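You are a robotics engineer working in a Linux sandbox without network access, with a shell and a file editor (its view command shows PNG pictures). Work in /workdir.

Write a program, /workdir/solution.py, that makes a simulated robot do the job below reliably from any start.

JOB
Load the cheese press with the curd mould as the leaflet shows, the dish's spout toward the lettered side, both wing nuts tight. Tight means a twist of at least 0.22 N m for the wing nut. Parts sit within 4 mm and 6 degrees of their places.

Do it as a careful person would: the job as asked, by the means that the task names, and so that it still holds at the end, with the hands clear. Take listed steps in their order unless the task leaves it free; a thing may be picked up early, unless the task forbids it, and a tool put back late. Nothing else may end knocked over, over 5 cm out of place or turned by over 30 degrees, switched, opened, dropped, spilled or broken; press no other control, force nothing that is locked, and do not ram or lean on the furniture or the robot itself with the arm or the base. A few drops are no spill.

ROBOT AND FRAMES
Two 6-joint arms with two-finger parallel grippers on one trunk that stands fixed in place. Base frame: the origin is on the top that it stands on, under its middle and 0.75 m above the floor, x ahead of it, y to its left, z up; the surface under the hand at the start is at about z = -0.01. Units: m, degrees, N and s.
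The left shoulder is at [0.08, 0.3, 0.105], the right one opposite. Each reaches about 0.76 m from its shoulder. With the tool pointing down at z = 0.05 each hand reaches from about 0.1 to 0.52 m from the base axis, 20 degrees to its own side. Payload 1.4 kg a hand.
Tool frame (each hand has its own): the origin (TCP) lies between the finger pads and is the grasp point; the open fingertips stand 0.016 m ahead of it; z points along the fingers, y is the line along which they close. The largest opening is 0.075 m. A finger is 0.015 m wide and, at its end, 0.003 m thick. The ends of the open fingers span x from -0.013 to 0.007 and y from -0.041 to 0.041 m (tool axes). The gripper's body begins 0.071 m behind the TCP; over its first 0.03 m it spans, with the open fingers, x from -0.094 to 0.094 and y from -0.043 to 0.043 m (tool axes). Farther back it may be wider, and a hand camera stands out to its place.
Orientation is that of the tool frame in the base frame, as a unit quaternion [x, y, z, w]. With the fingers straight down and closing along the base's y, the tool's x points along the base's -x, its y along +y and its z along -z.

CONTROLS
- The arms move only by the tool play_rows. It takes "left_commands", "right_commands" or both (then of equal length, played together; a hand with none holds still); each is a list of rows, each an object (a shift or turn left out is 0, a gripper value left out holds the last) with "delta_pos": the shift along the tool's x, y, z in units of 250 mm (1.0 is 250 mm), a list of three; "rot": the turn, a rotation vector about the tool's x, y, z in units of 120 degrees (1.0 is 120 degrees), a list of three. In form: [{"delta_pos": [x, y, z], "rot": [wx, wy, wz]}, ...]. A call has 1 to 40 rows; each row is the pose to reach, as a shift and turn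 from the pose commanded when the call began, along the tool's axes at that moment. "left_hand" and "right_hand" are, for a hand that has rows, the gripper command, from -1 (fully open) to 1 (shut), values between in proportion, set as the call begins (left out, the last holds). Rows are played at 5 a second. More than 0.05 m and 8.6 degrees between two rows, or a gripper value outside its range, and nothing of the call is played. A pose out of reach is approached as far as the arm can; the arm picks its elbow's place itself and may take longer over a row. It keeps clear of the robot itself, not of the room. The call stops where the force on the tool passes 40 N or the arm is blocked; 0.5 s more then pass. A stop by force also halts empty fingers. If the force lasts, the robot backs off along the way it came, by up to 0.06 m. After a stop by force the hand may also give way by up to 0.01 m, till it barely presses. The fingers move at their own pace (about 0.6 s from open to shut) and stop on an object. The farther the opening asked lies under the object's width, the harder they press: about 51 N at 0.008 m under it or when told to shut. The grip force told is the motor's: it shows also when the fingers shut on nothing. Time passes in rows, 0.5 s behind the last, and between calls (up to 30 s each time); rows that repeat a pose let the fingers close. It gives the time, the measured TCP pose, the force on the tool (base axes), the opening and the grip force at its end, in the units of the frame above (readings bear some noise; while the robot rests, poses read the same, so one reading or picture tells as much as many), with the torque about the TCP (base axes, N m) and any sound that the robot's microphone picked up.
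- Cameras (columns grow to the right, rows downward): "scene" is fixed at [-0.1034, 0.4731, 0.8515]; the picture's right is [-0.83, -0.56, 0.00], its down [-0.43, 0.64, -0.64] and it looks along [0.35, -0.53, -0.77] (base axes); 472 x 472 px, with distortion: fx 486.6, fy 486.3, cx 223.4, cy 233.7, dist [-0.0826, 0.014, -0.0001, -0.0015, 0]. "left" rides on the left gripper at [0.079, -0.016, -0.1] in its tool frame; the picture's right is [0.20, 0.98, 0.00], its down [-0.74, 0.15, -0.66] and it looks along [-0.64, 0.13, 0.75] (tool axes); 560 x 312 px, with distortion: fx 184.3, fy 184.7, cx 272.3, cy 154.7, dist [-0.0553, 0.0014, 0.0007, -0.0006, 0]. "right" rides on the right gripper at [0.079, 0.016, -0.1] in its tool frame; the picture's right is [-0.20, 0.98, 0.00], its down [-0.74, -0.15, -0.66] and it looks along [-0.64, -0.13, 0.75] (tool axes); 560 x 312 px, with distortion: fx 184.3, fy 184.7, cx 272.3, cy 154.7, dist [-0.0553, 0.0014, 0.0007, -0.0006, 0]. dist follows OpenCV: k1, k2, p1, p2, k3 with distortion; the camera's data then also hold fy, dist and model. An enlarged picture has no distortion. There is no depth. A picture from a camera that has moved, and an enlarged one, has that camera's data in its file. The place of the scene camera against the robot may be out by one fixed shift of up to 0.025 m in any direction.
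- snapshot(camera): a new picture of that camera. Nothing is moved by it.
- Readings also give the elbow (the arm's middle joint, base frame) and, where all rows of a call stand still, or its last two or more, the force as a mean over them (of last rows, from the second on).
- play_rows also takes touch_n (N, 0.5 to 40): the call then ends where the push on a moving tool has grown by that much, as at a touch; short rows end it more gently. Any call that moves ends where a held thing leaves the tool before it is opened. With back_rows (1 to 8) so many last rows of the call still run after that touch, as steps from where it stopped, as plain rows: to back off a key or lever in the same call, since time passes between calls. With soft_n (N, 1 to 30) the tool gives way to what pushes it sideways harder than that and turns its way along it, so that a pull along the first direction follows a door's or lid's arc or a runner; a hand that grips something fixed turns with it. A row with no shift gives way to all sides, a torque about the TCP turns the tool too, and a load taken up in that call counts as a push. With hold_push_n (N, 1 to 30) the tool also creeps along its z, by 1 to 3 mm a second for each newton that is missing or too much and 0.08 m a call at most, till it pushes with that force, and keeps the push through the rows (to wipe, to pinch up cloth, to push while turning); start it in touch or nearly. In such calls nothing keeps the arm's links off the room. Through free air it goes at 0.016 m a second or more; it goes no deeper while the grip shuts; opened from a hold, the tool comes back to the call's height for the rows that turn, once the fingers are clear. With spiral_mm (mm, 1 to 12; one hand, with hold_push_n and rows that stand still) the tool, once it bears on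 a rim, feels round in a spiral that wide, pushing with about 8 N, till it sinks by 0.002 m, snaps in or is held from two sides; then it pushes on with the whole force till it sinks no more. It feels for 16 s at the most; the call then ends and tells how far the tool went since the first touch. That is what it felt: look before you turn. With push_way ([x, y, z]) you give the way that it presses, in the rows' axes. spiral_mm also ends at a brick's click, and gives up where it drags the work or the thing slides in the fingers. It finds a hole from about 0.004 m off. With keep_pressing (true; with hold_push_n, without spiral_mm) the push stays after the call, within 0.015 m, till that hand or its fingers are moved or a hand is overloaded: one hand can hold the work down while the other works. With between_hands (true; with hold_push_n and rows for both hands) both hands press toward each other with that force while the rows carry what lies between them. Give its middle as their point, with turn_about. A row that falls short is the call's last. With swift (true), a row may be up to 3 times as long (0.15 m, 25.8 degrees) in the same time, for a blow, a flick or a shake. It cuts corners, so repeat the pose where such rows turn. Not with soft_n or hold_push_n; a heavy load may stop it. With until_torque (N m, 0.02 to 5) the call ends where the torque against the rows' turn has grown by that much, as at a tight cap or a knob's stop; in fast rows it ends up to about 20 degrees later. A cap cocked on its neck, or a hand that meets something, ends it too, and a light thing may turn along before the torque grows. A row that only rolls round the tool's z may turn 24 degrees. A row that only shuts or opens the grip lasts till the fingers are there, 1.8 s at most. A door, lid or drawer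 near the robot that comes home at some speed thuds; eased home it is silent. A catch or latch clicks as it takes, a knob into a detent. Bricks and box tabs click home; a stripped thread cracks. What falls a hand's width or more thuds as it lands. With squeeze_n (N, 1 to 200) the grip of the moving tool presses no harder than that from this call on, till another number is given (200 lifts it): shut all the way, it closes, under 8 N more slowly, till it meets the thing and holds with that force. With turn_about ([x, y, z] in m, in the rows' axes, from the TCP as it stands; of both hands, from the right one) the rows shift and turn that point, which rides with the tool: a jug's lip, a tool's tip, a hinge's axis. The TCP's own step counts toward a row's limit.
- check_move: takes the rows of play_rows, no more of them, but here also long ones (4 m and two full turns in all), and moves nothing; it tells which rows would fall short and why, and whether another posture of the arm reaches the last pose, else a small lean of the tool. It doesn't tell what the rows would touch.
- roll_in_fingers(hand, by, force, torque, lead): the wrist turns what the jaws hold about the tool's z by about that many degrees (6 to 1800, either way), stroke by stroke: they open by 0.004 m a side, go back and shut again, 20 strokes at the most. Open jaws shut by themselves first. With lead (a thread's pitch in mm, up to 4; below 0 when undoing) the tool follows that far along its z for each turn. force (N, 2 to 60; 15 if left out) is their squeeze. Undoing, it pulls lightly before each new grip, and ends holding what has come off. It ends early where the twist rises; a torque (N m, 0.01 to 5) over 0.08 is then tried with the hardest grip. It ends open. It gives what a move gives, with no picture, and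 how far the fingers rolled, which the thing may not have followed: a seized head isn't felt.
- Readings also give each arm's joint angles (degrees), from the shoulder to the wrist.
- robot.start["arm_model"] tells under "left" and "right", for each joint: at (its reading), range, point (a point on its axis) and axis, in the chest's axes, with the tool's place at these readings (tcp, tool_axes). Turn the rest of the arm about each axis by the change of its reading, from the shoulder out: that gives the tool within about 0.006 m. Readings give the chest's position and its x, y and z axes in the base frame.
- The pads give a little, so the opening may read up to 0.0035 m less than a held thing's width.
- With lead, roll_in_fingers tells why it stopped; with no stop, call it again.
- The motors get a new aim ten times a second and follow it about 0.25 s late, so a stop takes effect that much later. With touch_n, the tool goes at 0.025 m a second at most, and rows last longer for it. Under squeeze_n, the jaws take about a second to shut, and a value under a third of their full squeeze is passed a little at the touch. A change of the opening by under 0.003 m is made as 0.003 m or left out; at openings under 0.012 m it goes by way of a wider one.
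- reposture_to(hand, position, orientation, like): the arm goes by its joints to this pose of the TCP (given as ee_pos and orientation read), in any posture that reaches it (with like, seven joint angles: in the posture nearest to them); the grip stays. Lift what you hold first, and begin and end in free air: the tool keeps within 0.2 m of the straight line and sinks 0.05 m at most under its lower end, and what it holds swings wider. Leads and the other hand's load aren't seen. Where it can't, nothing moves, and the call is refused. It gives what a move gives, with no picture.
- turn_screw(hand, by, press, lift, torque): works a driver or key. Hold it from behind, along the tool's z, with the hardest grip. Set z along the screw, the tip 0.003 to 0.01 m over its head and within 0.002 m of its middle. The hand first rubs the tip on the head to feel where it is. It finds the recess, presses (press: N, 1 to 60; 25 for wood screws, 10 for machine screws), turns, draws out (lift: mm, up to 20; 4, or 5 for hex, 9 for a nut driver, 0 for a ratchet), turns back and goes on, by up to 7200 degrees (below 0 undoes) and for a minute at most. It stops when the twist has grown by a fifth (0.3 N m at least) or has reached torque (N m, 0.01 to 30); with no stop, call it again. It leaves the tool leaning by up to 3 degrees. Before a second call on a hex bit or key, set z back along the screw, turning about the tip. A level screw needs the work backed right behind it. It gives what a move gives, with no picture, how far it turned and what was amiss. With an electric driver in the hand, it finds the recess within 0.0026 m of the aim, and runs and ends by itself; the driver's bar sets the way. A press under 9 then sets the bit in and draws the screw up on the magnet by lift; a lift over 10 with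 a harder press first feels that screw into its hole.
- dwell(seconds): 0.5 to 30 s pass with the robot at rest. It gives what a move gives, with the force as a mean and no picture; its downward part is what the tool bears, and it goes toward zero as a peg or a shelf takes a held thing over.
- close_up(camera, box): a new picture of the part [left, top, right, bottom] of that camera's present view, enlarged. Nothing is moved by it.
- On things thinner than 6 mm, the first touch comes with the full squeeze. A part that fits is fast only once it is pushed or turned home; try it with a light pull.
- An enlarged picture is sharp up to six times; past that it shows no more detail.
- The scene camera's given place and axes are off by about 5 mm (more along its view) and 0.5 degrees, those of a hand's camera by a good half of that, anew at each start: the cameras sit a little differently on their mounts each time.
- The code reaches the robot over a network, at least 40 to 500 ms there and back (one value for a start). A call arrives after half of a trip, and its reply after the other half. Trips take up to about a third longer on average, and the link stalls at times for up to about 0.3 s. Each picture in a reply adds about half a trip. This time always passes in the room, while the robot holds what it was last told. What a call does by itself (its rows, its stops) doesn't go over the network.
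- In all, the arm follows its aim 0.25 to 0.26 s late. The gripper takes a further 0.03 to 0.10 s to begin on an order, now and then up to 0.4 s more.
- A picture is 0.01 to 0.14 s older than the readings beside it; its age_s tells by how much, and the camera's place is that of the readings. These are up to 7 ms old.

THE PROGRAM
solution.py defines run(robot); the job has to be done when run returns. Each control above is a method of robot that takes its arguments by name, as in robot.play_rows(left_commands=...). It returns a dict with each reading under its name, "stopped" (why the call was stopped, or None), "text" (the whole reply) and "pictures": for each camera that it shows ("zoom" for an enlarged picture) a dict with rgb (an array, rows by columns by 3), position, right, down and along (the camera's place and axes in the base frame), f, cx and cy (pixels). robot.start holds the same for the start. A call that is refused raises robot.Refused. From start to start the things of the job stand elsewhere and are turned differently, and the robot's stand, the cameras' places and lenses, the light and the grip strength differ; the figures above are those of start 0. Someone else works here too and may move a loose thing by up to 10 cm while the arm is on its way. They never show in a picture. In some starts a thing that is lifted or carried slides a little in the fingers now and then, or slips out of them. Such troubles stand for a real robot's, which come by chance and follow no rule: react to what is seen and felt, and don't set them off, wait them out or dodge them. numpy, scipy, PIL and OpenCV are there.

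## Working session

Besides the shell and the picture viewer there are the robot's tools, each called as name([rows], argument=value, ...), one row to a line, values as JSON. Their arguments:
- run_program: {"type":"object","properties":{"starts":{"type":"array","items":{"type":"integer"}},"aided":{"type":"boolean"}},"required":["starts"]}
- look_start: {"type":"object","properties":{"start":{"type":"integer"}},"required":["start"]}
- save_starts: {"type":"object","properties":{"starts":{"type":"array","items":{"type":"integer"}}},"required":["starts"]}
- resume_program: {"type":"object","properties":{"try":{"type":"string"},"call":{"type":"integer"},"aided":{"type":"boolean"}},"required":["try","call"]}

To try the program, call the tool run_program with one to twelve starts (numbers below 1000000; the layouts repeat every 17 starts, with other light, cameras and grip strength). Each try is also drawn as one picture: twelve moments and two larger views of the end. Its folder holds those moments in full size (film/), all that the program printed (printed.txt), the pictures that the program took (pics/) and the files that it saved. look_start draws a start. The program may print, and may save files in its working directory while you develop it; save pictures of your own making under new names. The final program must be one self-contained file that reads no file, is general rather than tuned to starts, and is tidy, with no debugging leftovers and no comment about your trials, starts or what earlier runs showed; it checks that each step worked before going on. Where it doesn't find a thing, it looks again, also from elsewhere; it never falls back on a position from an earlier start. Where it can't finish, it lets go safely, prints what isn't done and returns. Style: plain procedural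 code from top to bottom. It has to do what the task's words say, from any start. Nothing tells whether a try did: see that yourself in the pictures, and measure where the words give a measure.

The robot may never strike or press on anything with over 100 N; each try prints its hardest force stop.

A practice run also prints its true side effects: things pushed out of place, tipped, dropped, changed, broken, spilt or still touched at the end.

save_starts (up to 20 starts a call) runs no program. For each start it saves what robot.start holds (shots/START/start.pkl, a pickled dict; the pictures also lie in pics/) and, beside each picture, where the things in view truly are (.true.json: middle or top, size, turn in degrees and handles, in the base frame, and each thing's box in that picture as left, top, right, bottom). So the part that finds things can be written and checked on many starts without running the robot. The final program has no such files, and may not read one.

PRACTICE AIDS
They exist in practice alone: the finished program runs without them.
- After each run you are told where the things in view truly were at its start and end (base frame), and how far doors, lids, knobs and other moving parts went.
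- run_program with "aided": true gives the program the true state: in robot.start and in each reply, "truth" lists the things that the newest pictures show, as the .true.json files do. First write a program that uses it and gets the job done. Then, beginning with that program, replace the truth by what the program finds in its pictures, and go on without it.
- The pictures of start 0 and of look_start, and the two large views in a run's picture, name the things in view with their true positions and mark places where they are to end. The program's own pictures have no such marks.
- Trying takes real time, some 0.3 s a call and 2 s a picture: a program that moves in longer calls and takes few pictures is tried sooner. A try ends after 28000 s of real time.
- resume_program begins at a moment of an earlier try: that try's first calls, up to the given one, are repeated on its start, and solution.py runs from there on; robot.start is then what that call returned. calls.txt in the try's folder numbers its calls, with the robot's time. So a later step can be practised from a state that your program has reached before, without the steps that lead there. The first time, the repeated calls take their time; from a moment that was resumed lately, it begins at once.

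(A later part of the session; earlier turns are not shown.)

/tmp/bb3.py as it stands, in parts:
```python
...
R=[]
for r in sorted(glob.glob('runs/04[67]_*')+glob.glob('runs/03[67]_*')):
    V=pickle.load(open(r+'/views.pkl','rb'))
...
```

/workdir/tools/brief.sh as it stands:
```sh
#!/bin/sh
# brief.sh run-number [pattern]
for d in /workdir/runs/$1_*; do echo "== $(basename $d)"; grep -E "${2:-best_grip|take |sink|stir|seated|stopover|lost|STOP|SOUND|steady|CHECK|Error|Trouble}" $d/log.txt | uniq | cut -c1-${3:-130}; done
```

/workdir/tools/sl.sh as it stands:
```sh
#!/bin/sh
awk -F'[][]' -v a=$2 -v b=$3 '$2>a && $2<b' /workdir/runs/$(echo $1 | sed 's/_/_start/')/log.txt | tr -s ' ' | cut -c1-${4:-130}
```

run_program(starts=[93,94,95,96,97,98,99,100,101,102,103,104], aided=true)

```text
start 93: the program ran to its end; ended at 1853 s after 662 calls; force stops 0; side effects: none; picture: runs/048_start93/film.png
truly, at the start (base frame, m): whey dish middle [0.238, 0.382, 0.007], turned 161.0 degrees; curd mould middle [0.437, 0.265, 0.037], turned -158.0 degrees; follower plate middle [0.23, -0.205, 0.011], turned -38.0 degrees; pressure block middle [0.217, -0.102, 0.022], turned -134.0 degrees; press bar middle [0.425, -0.319, 0.006], turned 77.0 degrees; wing nut middle [0.19, -0.002, 0.008], turned -180.0 degrees; wing nut middle [0.303, -0.308, 0.008], turned -160.0 degrees; cheese press leaflet middle [0.661, 0.024, 0.129], turned -96.0 degrees
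truly, at the end (base frame, m): whey dish middle [0.288, 0.079, 0.035], turned -92.0 degrees; curd mould middle [0.303, 0.078, 0.068], turned 167.0 degrees; follower plate middle [0.302, 0.078, 0.095], turned -89.0 degrees; pressure block middle [0.302, 0.079, 0.114], turned -125.0 degrees; press bar middle [0.301, 0.078, 0.148], turned 88.0 degrees; wing nut middle [0.304, 0.174, 0.169], turned -82.0 degrees; wing nut middle [0.299, -0.016, 0.169], turned 33.0 degrees

start 94: the program ran to its end; ended at 1697 s after 617 calls; force stops 0; side effects: none; picture: runs/048_start94/film.png
truly, at the start (base frame, m): whey dish middle [0.268, 0.385, 0.007], turned -104.0 degrees; curd mould middle [0.404, 0.231, 0.037], turned -8.0 degrees; follower plate middle [0.158, 0.162, 0.011], turned -61.0 degrees; pressure block middle [0.452, -0.141, 0.022], turned -19.0 degrees; press bar middle [0.398, -0.293, 0.006], turned -138.0 degrees; wing nut middle [0.32, -0.112, 0.008], turned 109.0 degrees; wing nut middle [0.137, -0.003, 0.008], turned 156.0 degrees; cheese press leaflet middle [0.602, 0.217, 0.129], turned -76.0 degrees
truly, at the end (base frame, m): whey dish middle [0.279, 0.111, 0.035], turned -83.0 degrees; curd mould middle [0.294, 0.114, 0.068], turned -113.0 degrees; follower plate middle [0.295, 0.114, 0.096], turned 45.0 degrees; pressure block middle [0.296, 0.115, 0.115], turned -44.0 degrees; press bar middle [0.295, 0.113, 0.149], turned -84.0 degrees; wing nut middle [0.285, 0.208, 0.169], turned -77.0 degrees; wing nut middle [0.305, 0.019, 0.169], turned -134.0 degrees

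start 95: the program ran to its end; ended at 1850 s after 669 calls; force stops 0; side effects: none; picture: runs/048_start95/film.png
truly, at the start (base frame, m): whey dish middle [0.211, 0.182, 0.003], turned 31.0 degrees; curd mould middle [0.435, 0.044, 0.033], turned 29.0 degrees; follower plate middle [0.094, -0.158, 0.007], turned -70.0 degrees; pressure block middle [0.201, -0.037, 0.018], turned -2.0 degrees; press bar middle [0.329, -0.345, 0.002], turned -83.0 degrees; wing nut middle [0.158, -0.314, 0.005], turned 110.0 degrees; wing nut middle [0.479, -0.12, 0.005], turned 137.0 degrees; cheese press leaflet middle [0.661, -0.038, 0.126], turned -98.0 degrees
truly, at the end (base frame, m): whey dish middle [0.283, -0.043, 0.031], turned -93.0 degrees; curd mould middle [0.296, -0.043, 0.064], turned 5.0 degrees; follower plate middle [0.298, -0.043, 0.092], turned 59.0 degrees; pressure block middle [0.298, -0.043, 0.111], turned 17.0 degrees; press bar middle [0.299, -0.043, 0.145], turned 86.0 degrees; wing nut middle [0.305, 0.051, 0.165], turned 99.0 degrees; wing nut middle [0.293, -0.139, 0.166], turned 42.0 degrees

start 96: the program ran to its end; ended at 1628 s after 681 calls; force stops 1, the hardest at 40 N; side effects: none; picture: runs/048_start96/film.png
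truly, at the start (base frame, m): whey dish middle [0.296, 0.28, 0.0], turned -126.0 degrees; curd mould middle [0.151, 0.051, 0.03], turned 113.0 degrees; follower plate middle [0.13, -0.117, 0.004], turned -88.0 degrees; pressure block middle [0.332, -0.166, 0.015], turned 48.0 degrees; press bar middle [0.465, -0.113, -0.001], turned 62.0 degrees; wing nut middle [0.208, -0.378, 0.002], turned -30.0 degrees; wing nut middle [0.265, -0.231, 0.002], turned 80.0 degrees; cheese press leaflet middle [0.662, 0.064, 0.123], turned -92.0 degrees
truly, at the end (base frame, m): whey dish middle [0.288, 0.023, 0.028], turned -89.0 degrees; curd mould middle [0.304, 0.024, 0.061], turned 133.0 degrees; follower plate middle [0.303, 0.023, 0.089], turned 110.0 degrees; pressure block middle [0.303, 0.023, 0.108], turned 139.0 degrees; press bar middle [0.303, 0.024, 0.142], turned 90.0 degrees; wing nut middle [0.303, -0.071, 0.163], turned -15.0 degrees; wing nut middle [0.304, 0.119, 0.162], turned 174.0 degrees

start 97: the program ran to its end; ended at 1731 s after 642 calls; force stops 0; side effects: none; picture: runs/048_start97/film.png
truly, at the start (base frame, m): whey dish middle [0.257, 0.326, 0.005], turned -132.0 degrees; curd mould middle [0.432, 0.342, 0.035], turned -54.0 degrees; follower plate middle [0.221, -0.193, 0.009], turned 62.0 degrees; pressure block middle [0.469, -0.024, 0.02], turned -56.0 degrees; press bar middle [0.263, -0.34, 0.004], turned 14.0 degrees; wing nut middle [0.055, 0.079, 0.006], turned -120.0 degrees; wing nut middle [0.383, -0.253, 0.006], turned 179.0 degrees; cheese press leaflet middle [0.641, 0.103, 0.127], turned -94.0 degrees
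truly, at the end (base frame, m): whey dish middle [0.28, 0.055, 0.033], turned -91.0 degrees; curd mould middle [0.296, 0.055, 0.066], turned -112.0 degrees; follower plate middle [0.295, 0.053, 0.094], turned -2.0 degrees; pressure block middle [0.296, 0.054, 0.113], turned -46.0 degrees; press bar middle [0.294, 0.055, 0.147], turned 89.0 degrees; wing nut middle [0.296, 0.15, 0.167], turned 125.0 degrees; wing nut middle [0.294, -0.04, 0.167], turned 29.0 degrees

start 98: the program ran to its end; ended at 1700 s after 628 calls; force stops 0; side effects: none; picture: runs/048_start98/film.png
truly, at the start (base frame, m): whey dish middle [0.331, 0.332, 0.003], turned -107.0 degrees; curd mould middle [0.161, 0.111, 0.033], turned -86.0 degrees; follower plate middle [0.465, 0.102, 0.007], turned 107.0 degrees; pressure block middle [0.43, -0.315, 0.018], turned -12.0 degrees; press bar middle [0.421, -0.119, 0.002], turned 95.0 degrees; wing nut middle [0.064, -0.147, 0.005], turned -165.0 degrees; wing nut middle [0.321, -0.222, 0.005], turned 47.0 degrees; cheese press leaflet middle [0.659, 0.11, 0.126], turned -89.0 degrees
truly, at the end (base frame, m): whey dish middle [0.293, 0.037, 0.031], turned -88.0 degrees; curd mould middle [0.309, 0.037, 0.064], turned -179.0 degrees; follower plate middle [0.308, 0.036, 0.092], turned 138.0 degrees; pressure block middle [0.307, 0.037, 0.111], turned 90.0 degrees; press bar middle [0.308, 0.037, 0.145], turned 91.0 degrees; wing nut middle [0.306, 0.132, 0.165], turned 101.0 degrees; wing nut middle [0.311, -0.058, 0.166], turned -143.0 degrees

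start 99: the program ran to its end; ended at 1645 s after 599 calls; force stops 0; side effects: none; picture: runs/048_start99/film.png
truly, at the start (base frame, m): whey dish middle [0.407, 0.375, 0.005], turned 44.0 degrees; curd mould middle [0.403, 0.202, 0.035], turned 90.0 degrees; follower plate middle [0.416, -0.012, 0.009], turned 60.0 degrees; pressure block middle [0.032, -0.123, 0.02], turned 11.0 degrees; press bar middle [0.255, -0.346, 0.004], turned -4.0 degrees; wing nut middle [0.193, -0.18, 0.007], turned -123.0 degrees; wing nut middle [0.392, -0.185, 0.007], turned 37.0 degrees; cheese press leaflet middle [0.624, -0.076, 0.128], turned -87.0 degrees
truly, at the end (base frame, m): whey dish middle [0.291, 0.013, 0.033], turned -92.0 degrees; curd mould middle [0.305, 0.012, 0.066], turned 60.0 degrees; follower plate middle [0.305, 0.011, 0.094], turned -73.0 degrees; pressure block middle [0.306, 0.012, 0.113], turned 29.0 degrees; press bar middle [0.305, 0.013, 0.147], turned 88.0 degrees; wing nut middle [0.308, 0.108, 0.168], turned 74.0 degrees; wing nut middle [0.302, -0.082, 0.168], turned -129.0 degrees

start 100: the program ran to its end; ended at 1624 s after 593 calls; force stops 0; side effects: none; picture: runs/048_start100/film.png
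truly, at the start (base frame, m): whey dish middle [0.283, 0.343, 0.004], turned -28.0 degrees; curd mould middle [0.448, 0.205, 0.034], turned -88.0 degrees; follower plate middle [0.473, -0.035, 0.008], turned -94.0 degrees; pressure block middle [0.174, -0.14, 0.019], turned -104.0 degrees; press bar middle [0.479, -0.296, 0.003], turned 93.0 degrees; wing nut middle [0.46, 0.102, 0.005], turned -112.0 degrees; wing nut middle [0.269, -0.125, 0.005], turned 44.0 degrees; cheese press leaflet middle [0.692, 0.096, 0.127], turned -90.0 degrees
truly, at the end (base frame, m): whey dish middle [0.31, 0.069, 0.032], turned -91.0 degrees; curd mould middle [0.325, 0.07, 0.065], turned -145.0 degrees; follower plate middle [0.324, 0.07, 0.093], turned -135.0 degrees; pressure block middle [0.324, 0.069, 0.112], turned -95.0 degrees; press bar middle [0.325, 0.07, 0.146], turned -91.0 degrees; wing nut middle [0.327, 0.165, 0.166], turned 108.0 degrees; wing nut middle [0.325, -0.025, 0.166], turned -108.0 degrees

start 101: the program ran to its end; ended at 1461 s after 555 calls; force stops 1, the hardest at 40 N; side effects: none; picture: runs/048_start101/film.png
truly, at the start (base frame, m): whey dish middle [0.235, 0.25, 0.007], turned 158.0 degrees; curd mould middle [0.464, 0.056, 0.037], turned 36.0 degrees; follower plate middle [0.442, -0.161, 0.011], turned 12.0 degrees; pressure block middle [0.135, 0.031, 0.022], turned 27.0 degrees; press bar middle [0.249, -0.243, 0.006], turned 167.0 degrees; wing nut middle [0.261, -0.151, 0.009], turned 7.0 degrees; wing nut middle [0.211, -0.008, 0.009], turned -73.0 degrees; cheese press leaflet middle [0.662, 0.053, 0.13], turned -87.0 degrees
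truly, at the end (base frame, m): whey dish middle [0.288, 0.033, 0.035], turned -89.0 degrees; curd mould middle [0.303, 0.033, 0.068], turned 34.0 degrees; follower plate middle [0.303, 0.032, 0.096], turned 33.0 degrees; pressure block middle [0.302, 0.032, 0.115], turned 28.0 degrees; press bar middle [0.302, 0.034, 0.149], turned -89.0 degrees; wing nut middle [0.305, -0.062, 0.17], turned -95.0 degrees; wing nut middle [0.3, 0.128, 0.169], turned -19.0 degrees

start 102: the program ran to its end; ended at 1412 s after 551 calls; force stops 0; side effects: none; picture: runs/048_start102/film.png
truly, at the start (base frame, m): whey dish middle [0.312, 0.274, 0.0], turned -94.0 degrees; curd mould middle [0.341, 0.089, 0.03], turned -20.0 degrees; follower plate middle [0.294, -0.221, 0.004], turned -179.0 degrees; pressure block middle [0.182, -0.227, 0.015], turned 88.0 degrees; press bar middle [0.294, -0.397, -0.001], turned -66.0 degrees; wing nut middle [0.372, -0.166, 0.002], turned 91.0 degrees; wing nut middle [0.414, -0.288, 0.002], turned 56.0 degrees; cheese press leaflet middle [0.563, -0.078, 0.123], turned -85.0 degrees
truly, at the end (base frame, m): whey dish middle [0.206, 0.009, 0.028], turned -90.0 degrees; curd mould middle [0.221, 0.01, 0.061], turned -41.0 degrees; follower plate middle [0.22, 0.01, 0.089], turned 153.0 degrees; pressure block middle [0.22, 0.009, 0.108], turned 41.0 degrees; press bar middle [0.22, 0.011, 0.142], turned 90.0 degrees; wing nut middle [0.222, -0.085, 0.163], turned -79.0 degrees; wing nut middle [0.22, 0.105, 0.163], turned -176.0 degrees

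start 103: the program ran to its end; ended at 1586 s after 608 calls; force stops 0; side effects: none; picture: runs/048_start103/film.png
truly, at the start (base frame, m): whey dish middle [0.192, 0.458, 0.009], turned 132.0 degrees; curd mould middle [0.208, 0.275, 0.039], turned 108.0 degrees; follower plate middle [0.412, 0.059, 0.013], turned 13.0 degrees; pressure block middle [0.138, -0.126, 0.024], turned -136.0 degrees; press bar middle [0.431, -0.197, 0.008], turned 6.0 degrees; wing nut middle [0.443, 0.232, 0.011], turned -82.0 degrees; wing nut middle [0.606, -0.011, 0.011], turned -149.0 degrees; cheese press leaflet middle [0.653, 0.266, 0.132], turned -97.0 degrees
truly, at the end (base frame, m): whey dish middle [0.316, 0.251, 0.037], turned -94.0 degrees; curd mould middle [0.329, 0.251, 0.07], turned 73.0 degrees; follower plate middle [0.33, 0.25, 0.098], turned 29.0 degrees; pressure block middle [0.33, 0.25, 0.117], turned -70.0 degrees; press bar middle [0.329, 0.251, 0.151], turned -94.0 degrees; wing nut middle [0.337, 0.345, 0.171], turned -44.0 degrees; wing nut middle [0.322, 0.156, 0.172], turned 61.0 degrees

start 104: the program ran to its end; ended at 1733 s after 622 calls; force stops 0; side effects: none; picture: runs/048_start104/film.png
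truly, at the start (base frame, m): whey dish middle [0.216, 0.334, 0.005], turned 38.0 degrees; curd mould middle [0.416, 0.234, 0.035], turned 81.0 degrees; follower plate middle [0.491, -0.1, 0.009], turned 47.0 degrees; pressure block middle [0.347, -0.135, 0.02], turned -6.0 degrees; press bar middle [0.178, -0.189, 0.004], turned -65.0 degrees; wing nut middle [0.212, 0.042, 0.007], turned -51.0 degrees; wing nut middle [0.286, -0.21, 0.007], turned -45.0 degrees; cheese press leaflet middle [0.605, 0.216, 0.128], turned -78.0 degrees
truly, at the end (base frame, m): whey dish middle [0.296, 0.092, 0.033], turned -83.0 degrees; curd mould middle [0.311, 0.095, 0.066], turned 35.0 degrees; follower plate middle [0.311, 0.094, 0.094], turned 43.0 degrees; pressure block middle [0.311, 0.095, 0.113], turned -10.0 degrees; press bar middle [0.312, 0.095, 0.147], turned -84.0 degrees; wing nut middle [0.301, 0.188, 0.167], turned -1.0 degrees; wing nut middle [0.322, -0.001, 0.168], turned -88.0 degrees
```

```bash
cd /workdir; tools/brief.sh 048 "TROUBLE|STOP .*(limit|left the|blocked)|Error|take .* False|SOUND|sink False|shut_on" 140; for r in 048_start96 048_start101 046_start73 046_start75; do echo == $r; grep -B7 -A2 -E "STOP .*limit" runs/$r/log.txt | tr -s ' ' | cut -c1-260; done
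```

```text
== 048_start100
[ 192.5]  take follower False
[ 544.6]  sink False lifted 32.4 of 27
== 048_start101
[ 775.6]   note STOP stopped in row 1 (left hand): the force on the tool passed its limit at 40 N (the readings are from after the stop); th
== 048_start102
[ 331.2]  take block False
== 048_start103
== 048_start104
== 048_start93
[ 454.3]  take block False
[ 687.2]  sink False lifted 32.2 of 27
[ 736.5]  sink False lifted 27.2 of 27
[ 791.3]  sink False lifted 33.7 of 27
== 048_start94
[ 542.1]  sink False lifted 25.3 of 27
== 048_start95
== 048_start96
[ 176.8]  take dish False
[ 753.9] TROUBLE the first nut cannot be brought over its place
[1416.9]   note STOP stopped in row 1 (right hand): the force on the tool passed its limit at 40 N (the readings are from after the stop); t
== 048_start97
[ 170.7]    note STOP stopped in row 9 (left hand): the held thing left the tool; the commanded pose is now the measured one | time: 170.7 l
[ 172.2] TROUBLE the mould has slipped out
[ 623.2]    note STOP stopped in row 8 (right hand): the held thing left the tool; the commanded pose is now the measured one | time: 623.2 
[ 624.7] TROUBLE the bar has slipped out
== 048_start98
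[ 648.1]  sink False lifted 27.6 of 27
== 048_start99
== 048_start96
[1396.5] on_rod True [ 0. -95. 165.2] y-29.6 t0.0 [(149.0, 0, 0.154), (-176.0, 0, 0.151)]
[1401.7] settle right off 1.4 [ 0. -0.7 2.1 0.2 -0.6 -0. ]
[1407.3] twist F[-2. -3. 0.] M[-0.2 -0.06 0.05] o13.8
[1410.7] fit_part #255 second nut share 0.60 step [ 2.4 0.7 1.8 0.2 -0.7 -0.8]
[1410.7] observe second nut True [ 0. -95. 164.7] y-167.0 t0.0
[1410.7] on_rod True [ 0. -95. 164.7] y-167.0 t0.0 [(13.0, 0, 0.154), (-176.0, 0, 0.151)]
[1415.9] settle right off 1.7 [-1.1 0.7 -1.7 -0. 0.6 0.2]
[1416.9] note STOP stopped in row 1 (right hand): the force on the tool passed its limit at 40 N (the readings are from after the stop); the commanded pose is now the measured one | time: 1416.9 left_ee_pos: [-0.1602, 0.5613, 0.2294] left_orientation: [0.894, 
[1417.7] steady stopped in row 1 (right hand): the force on the tool passed its limit at 40 N (the readings are from after the stop); the commanded pose is now the measured one
[1420.0] jaws right 0.060 -> 0.0598 0N call 583
== 048_start101
[ 764.1] on_rod True [ 0. 95. 162.5] y-121.9 t0.0 [(59.0, 0, 0.162)]
[ 764.1] settle left off 1.7 [-0.2 -1.5 1.3 -0.3 0.1 -0.1]
[ 770.5] twist F[-4. 0. 0.] M[0.13 0.16 0.07] o13.9
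[ 774.1] fit_part #128 first nut share 0.65 step [ 0.2 -2.2 1.3 -0.6 -0.2 -1.2]
[ 774.1] observe first nut True [ -0. 95. 162.] y102.7 t0.0
[ 774.1] on_rod True [ -0. 95. 162.] y102.7 t0.0 [(-75.0, 0, 0.161)]
[ 774.1] settle left off 1.6 [ 1. 1. -0.9 0.4 -0. 0. ]
[ 775.6] note STOP stopped in row 1 (left hand): the force on the tool passed its limit at 40 N (the readings are from after the stop); the commanded pose is now the measured one | time: 775.6 left_ee_pos: [0.2944, 0.1225, 0.1873] left_orientation: [0.336, 0.9
[ 776.3] steady stopped in row 1 (left hand): the force on the tool passed its limit at 40 N (the readings are from after the stop); the commanded pose is now the measured one
[ 778.7] jaws left 0.060 -> 0.0605 0N call 315
== 046_start73
[ 573.1] on_rod True [ 0. 95. 167.3] y-8.0 t0.1 [(-14.0, 0, 0.161)]
[ 578.3] settle left off 1.2 [-0.5 0.3 1.6 0.3 0.1 0.1]
[ 582.1] twist F[-2. -3. 1.] M[0.1 0.21 0.07] o13.9
[ 587.5] fit_part #124 first nut share 0.48 step [-2.9 1.2 0.4 0.3 0.6 -0.9]
[ 587.5] observe first nut True [ -0. 95. 167.1] y-52.4 t0.0
[ 587.5] on_rod True [ -0. 95. 167.1] y-52.4 t0.0 [(-60.0, 0, 0.161)]
[ 592.7] settle left off 1.3 [ 0. -0.3 -2. -0.3 0. 0.1]
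[ 594.9] note STOP stopped in row 8 (left hand): the force on the tool passed its limit at 40 N (the readings are from after the stop); the commanded pose is now the measured one | time: 594.9 left_ee_pos: [0.29, 0.3985, 0.1792] left_orientation: [-0.616, 0.75
[ 595.7] steady stopped in row 8 (left hand): the force on the tool passed its limit at 40 N (the readings are from after the stop); the commanded pose is now the measured one
[ 597.9] jaws left 0.060 -> 0.0598 0N call 283
== 046_start75
[1418.2] on_rod True [ 0. -95. 167.1] y162.2 t0.1 [(166.0, 0, 0.159), (67.0, 0, 0.154)]
[1424.0] settle right off 2.4 [ 0. 2. 1.8 0.5 -0.1 0.4]
[1428.0] twist F[-1. -2. 1.] M[-0.1 0.27 0.1 ] o14.0
[1433.5] fit_part #193 second nut share 0.62 step [-1.8 2.5 -0.2 0.5 0.4 1.3]
[1433.5] observe second nut True [ 0. -95. 166.9] y120.1 t0.0
[1433.5] on_rod True [ 0. -95. 166.9] y120.1 t0.0 [(123.0, 0, 0.159), (67.0, 0, 0.154)]
[1439.4] settle right off 1.9 [ 0.9 -1.3 -1.4 -0.3 0. 0.1]
[1440.7] note STOP stopped in row 1 (right hand): the force on the tool passed its limit at 40 N (the readings are from after the stop); the commanded pose is now the measured one | time: 1440.7 left_ee_pos: [-0.0852, 0.6051, 0.2276] left_orientation: [0.836, 
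[1441.8] steady stopped in row 1 (right hand): the force on the tool passed its limit at 40 N (the readings are from after the stop); the commanded pose is now the measured one
[1444.6] jaws right 0.060 -> 0.0597 0N call 491
```

```bash
cd /workdir && sed -i "s#glob.glob('runs/04\[67\]_\*')+glob.glob('runs/03\[67\]_\*')#glob.glob(sys.argv[1])#" /tmp/bb3.py; python3 /tmp/bb3.py 'runs/048_*' | head -13; tools/sl.sh 048_93 640 860 170 | grep -E "sink|shift_bar|stir|ease"; for s in 94 98 100; do grep -B8 -A14 "sink False" runs/048_start$s/log.txt | tr -s ' '| grep -E "sink|shift_bar|stir|ease" | cut -c1-150; done
```

```text
048_start100 r -25 rods 2 [-3.5  2.1  0.4 -2.7  3.2  0.6]
048_start101 r -25 rods 1 [-1.6  0.2 -0.2 -1.5  0.6 -0.2]
048_start102 r -15 rods 2 [ 2.   2.2  0.4 -1.1  2.  -0.6]
048_start103 l 7 rods 2 [-1.5 -1.1  0.2 -2.1  0.8  0.4]
048_start104 l -20 rods 2 [ 0.5 -6.9  0.   0.7 -3.3  0.6]
048_start93 r -27 rods 2 [ 3.3  2.4  0.9 -2.2  3.4  0.1]
048_start94 r -30 rods 2 [-1.3  0.7  0.5 -0.6  0.8  0.9]
048_start95 r -20 rods 2 [ 4.3  2.8  0.6  1.2  2.2 -0.8]
048_start96 r -20 rods 2 [-0.4 -0.2  0.2 -1.5  1.7  0.2]
048_start97 r -25 rods 1 [ 1.5  1.9 -0.9 -0.3  1.2 -0.4]
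048_start98 r -25 rods 2 [-0.4 -1.4  0.1 -2.   2.9 -0.2]
048_start99 r -12 rods 2 [-1.4 -0.1  0.4 -0.5  0.6  0.8]
[ 0.1212  0.2301  0.206  -1.0597  1.3423  0.1153] [2.1807 2.5344 0.4396 1.1486 1.7098 0.5422]
[ 665.8] ease right miss [ 0.5 2.5 9.8 1.6 -0.8 -0.1] F[1. 2. 5.]
[ 673.8] stir [ 3.9 2.6 30. 1.2 -0.6 -0. ] F[-4. -3. -3.]
[ 687.2] stir [ 4.4 3.7 30.1 1.2 -0.4 -0.3] F[-5. -5. -4.]
[ 687.2] sink False lifted 32.2 of 27
[ 705.3] shift_bar True [ 1.2 0.3 175.6] y-0.1 t0.2 [('press bar', [0.301, 0.078, 0.181], 88.0)]
[ 710.2] ease right miss [-1.2 0.7 4.1 0.6 -0.2 0.3] F[2. 1. 0.]
[ 715.1] ease right miss [-1.2 -0.1 10.6 1.5 -1. -0. ] F[2. 1. 4.]
[ 723.1] stir [ 0.2 0. 28.2 1. -0.6 -0.1] F[-4. -3. -5.]
[ 736.5] stir [-1.1 -0.7 26.6 0.3 -0.2 -0.2] F[-4. -3. -4.]
[ 736.5] sink False lifted 27.2 of 27
[ 769.8] ease right miss [-1.7 0.2 11.4 1.2 -0.7 -0. ] F[1. 2. 4.]
[ 777.7] stir [ 1.7 -1.1 32.1 0.5 -0.3 -0.4] F[-2. -4. -6.]
[ 791.3] stir [-0.3 -0.3 32.6 0.7 -0.1 -0.2] F[-3. -3. -3.]
[ 791.3] sink False lifted 33.7 of 27
[ 808.1] shift_bar True [ 0.6 0.6 174.3] y0.0 t0.3 [('press bar', [0.301, 0.079, 0.18], 88.0)]
[ 813.0] ease right miss [ 0.1 -0.4 -0.6 -0.3 0.2 0.1] F[ 0. 1. -1.]
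[ 817.9] ease right miss [-0. -0.1 -0. -0.1 0.2 0.2] F[ 0. 1. -2.]
[ 817.9] sink True lifted 14.0 of 27
[ 824.2] ease right miss [ 0.2 -0.4 0.2 0.3 -0.1 0. ] F[ 1. 0. -2.]
[ 829.2] ease right miss [-0.1 0.8 0.9 0.4 -0. 0.2] F[ 0. 1. -1.]
[ 511.3] ease right miss [-0.7 1.4 5. 0.8 -0.3 0.2] F[2. 2. 1.]
[ 516.1] ease right miss [-1.1 1.5 11.1 1.5 -0.8 0.3] F[-0. 0. 1.]
[ 524.0] stir [-0.4 0.3 27.3 0.9 -0.2 0.1] F[-2. -2. -5.]
[ 537.3] stir [-1.7 0.3 25.5 0.5 0.1 0.1] F[-2. -2. -3.]
[ 542.1] ease right miss [-2. 0.3 8.8 1.1 -0.3 0.2] F[ 0. -1. -1.]
[ 542.1] sink False lifted 25.3 of 27
[ 558.6] shift_bar True [ 0.1 -0.3 176.4] y0.2 t0.3 [('press bar', [0.293, 0.112, 0.182], -84.0)]
[ 563.4] ease right miss [ 0.1 -1.1 6.3 0.4 -0.4 0. ] F[3. 3. 3.]
[ 571.3] stir [ 2.5 -0.5 18.4 -0.5 -0.2 -0.2] F[-2. -1. -3.]
[ 576.1] ease right miss [ 0.6 0.1 -5.5 -0.8 0.3 -0. ] F[2. 2. 1.]
[ 576.1] sink True lifted 9.2 of 27
[ 582.4] ease right miss [ 1.1 -0.4 -2.2 -0.5 0. -0. ] F[ 2. 2. -0.]
[ 587.2] ease right miss [ 1.1 0.4 1.3 -0.2 -0.1 0. ] F[1. 1. 1.]
[ 621.9] ease right miss [ 0.8 3.6 5. 1.1 -0.6 0.1] F[0. 1. 1.]
[ 629.8] stir [ 2.6 2.2 24.8 0.7 -0.7 0. ] F[-5. -3. -3.]
[ 634.7] ease right miss [ 1.6 3.3 10.3 1.4 -1.4 0.2] F[1. 1. 3.]
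[ 648.1] stir [ 1.9 5. 25.6 1.2 -0.4 0.1] F[-2. -1. -3.]
[ 648.1] sink False lifted 27.6 of 27
[ 665.1] shift_bar True [ 0.8 -0.7 173. ] y-0.0 t0.3 [('press bar', [0.308, 0.037, 0.176], 91.0)]
[ 670.0] ease right miss [-0.5 -1.2 2.9 -0. -0.3 0. ] F[ 1. 0. -0.]
[ 674.9] ease right miss [-1.2 -0.7 9.2 0.8 -1. 0.2] F[1. 1. 2.]
[ 682.8] stir [ 1.1 -1. 21.5 0.4 -0.3 -0. ] F[-4. -0. -3.]
[ 687.7] ease right miss [ 0.3 -0.7 2.3 0.2 -0.2 0.1] F[1. 2. 0.]
[ 687.7] sink True lifted 16.8 of 27
[ 694.1] ease right miss [ 0.4 -0.8 1.7 0.2 -0.2 0.1] F[-0. 0. -1.]
[ 699.0] ease right miss [-0.1 -0.6 1.8 0.2 -0.2 0.3] F[ 0. 0. -1.]
[ 523.2] ease right miss [-0.6 1.2 11.2 1.8 -1. 0.2] F[2. 1. 1.]
[ 531.0] stir [-0.8 -0.8 33.3 0.6 -0.2 -0. ] F[-4. -3. -4.]
[ 544.6] stir [ 1. 0.4 31.6 0.5 -0.2 -0.2] F[-2. -2. -4.]
[ 544.6] sink False lifted 32.4 of 27
[ 561.0] shift_bar True [ 1.1 -0.5 173.5] y180.0 t0.2 [('press bar', [0.326, 0.069, 0.178], -91.0)]
[ 565.8] ease right miss [ 1.2 1. -8.3 -1.1 0.7 0.1] F[2. 4. 0.]
[ 565.8] sink True lifted 12.8 of 27
[ 572.4] ease right miss [ 0.5 1.5 -3.8 -0.3 0.2 -0. ] F[1. 2. 0.]
[ 577.2] ease right miss [ 1. 2. -0.4 0.1 0.1 0. ] F[3. 3. 3.]
```

```bash
cd /workdir && ls && cat tools/build.sh && tools/build.sh && python3 tools/lint.py; awk 'length>120' src/*.py; wc -l solution.py
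```

```text
dev
log.txt
pics
runs
shots
solution.py
src
start0
tools
#!/bin/sh
# build.sh [dev files]: src without its run part, plus the dev files; without arguments the final program
cd /workdir
if [ $# -eq 0 ]; then cat src/*.py > solution.py; else cat src/[a-y]_*.py "$@" > solution.py; fi
python3 -m pyflakes solution.py 2>/dev/null | head; python3 -c "import ast;ast.parse(open('solution.py').read())"
unused run
lines 2358 long []
['        print(f\'Stopped, because {trouble}. Not done: {", ".join(undone)}.\')']
2358 solution.py
```

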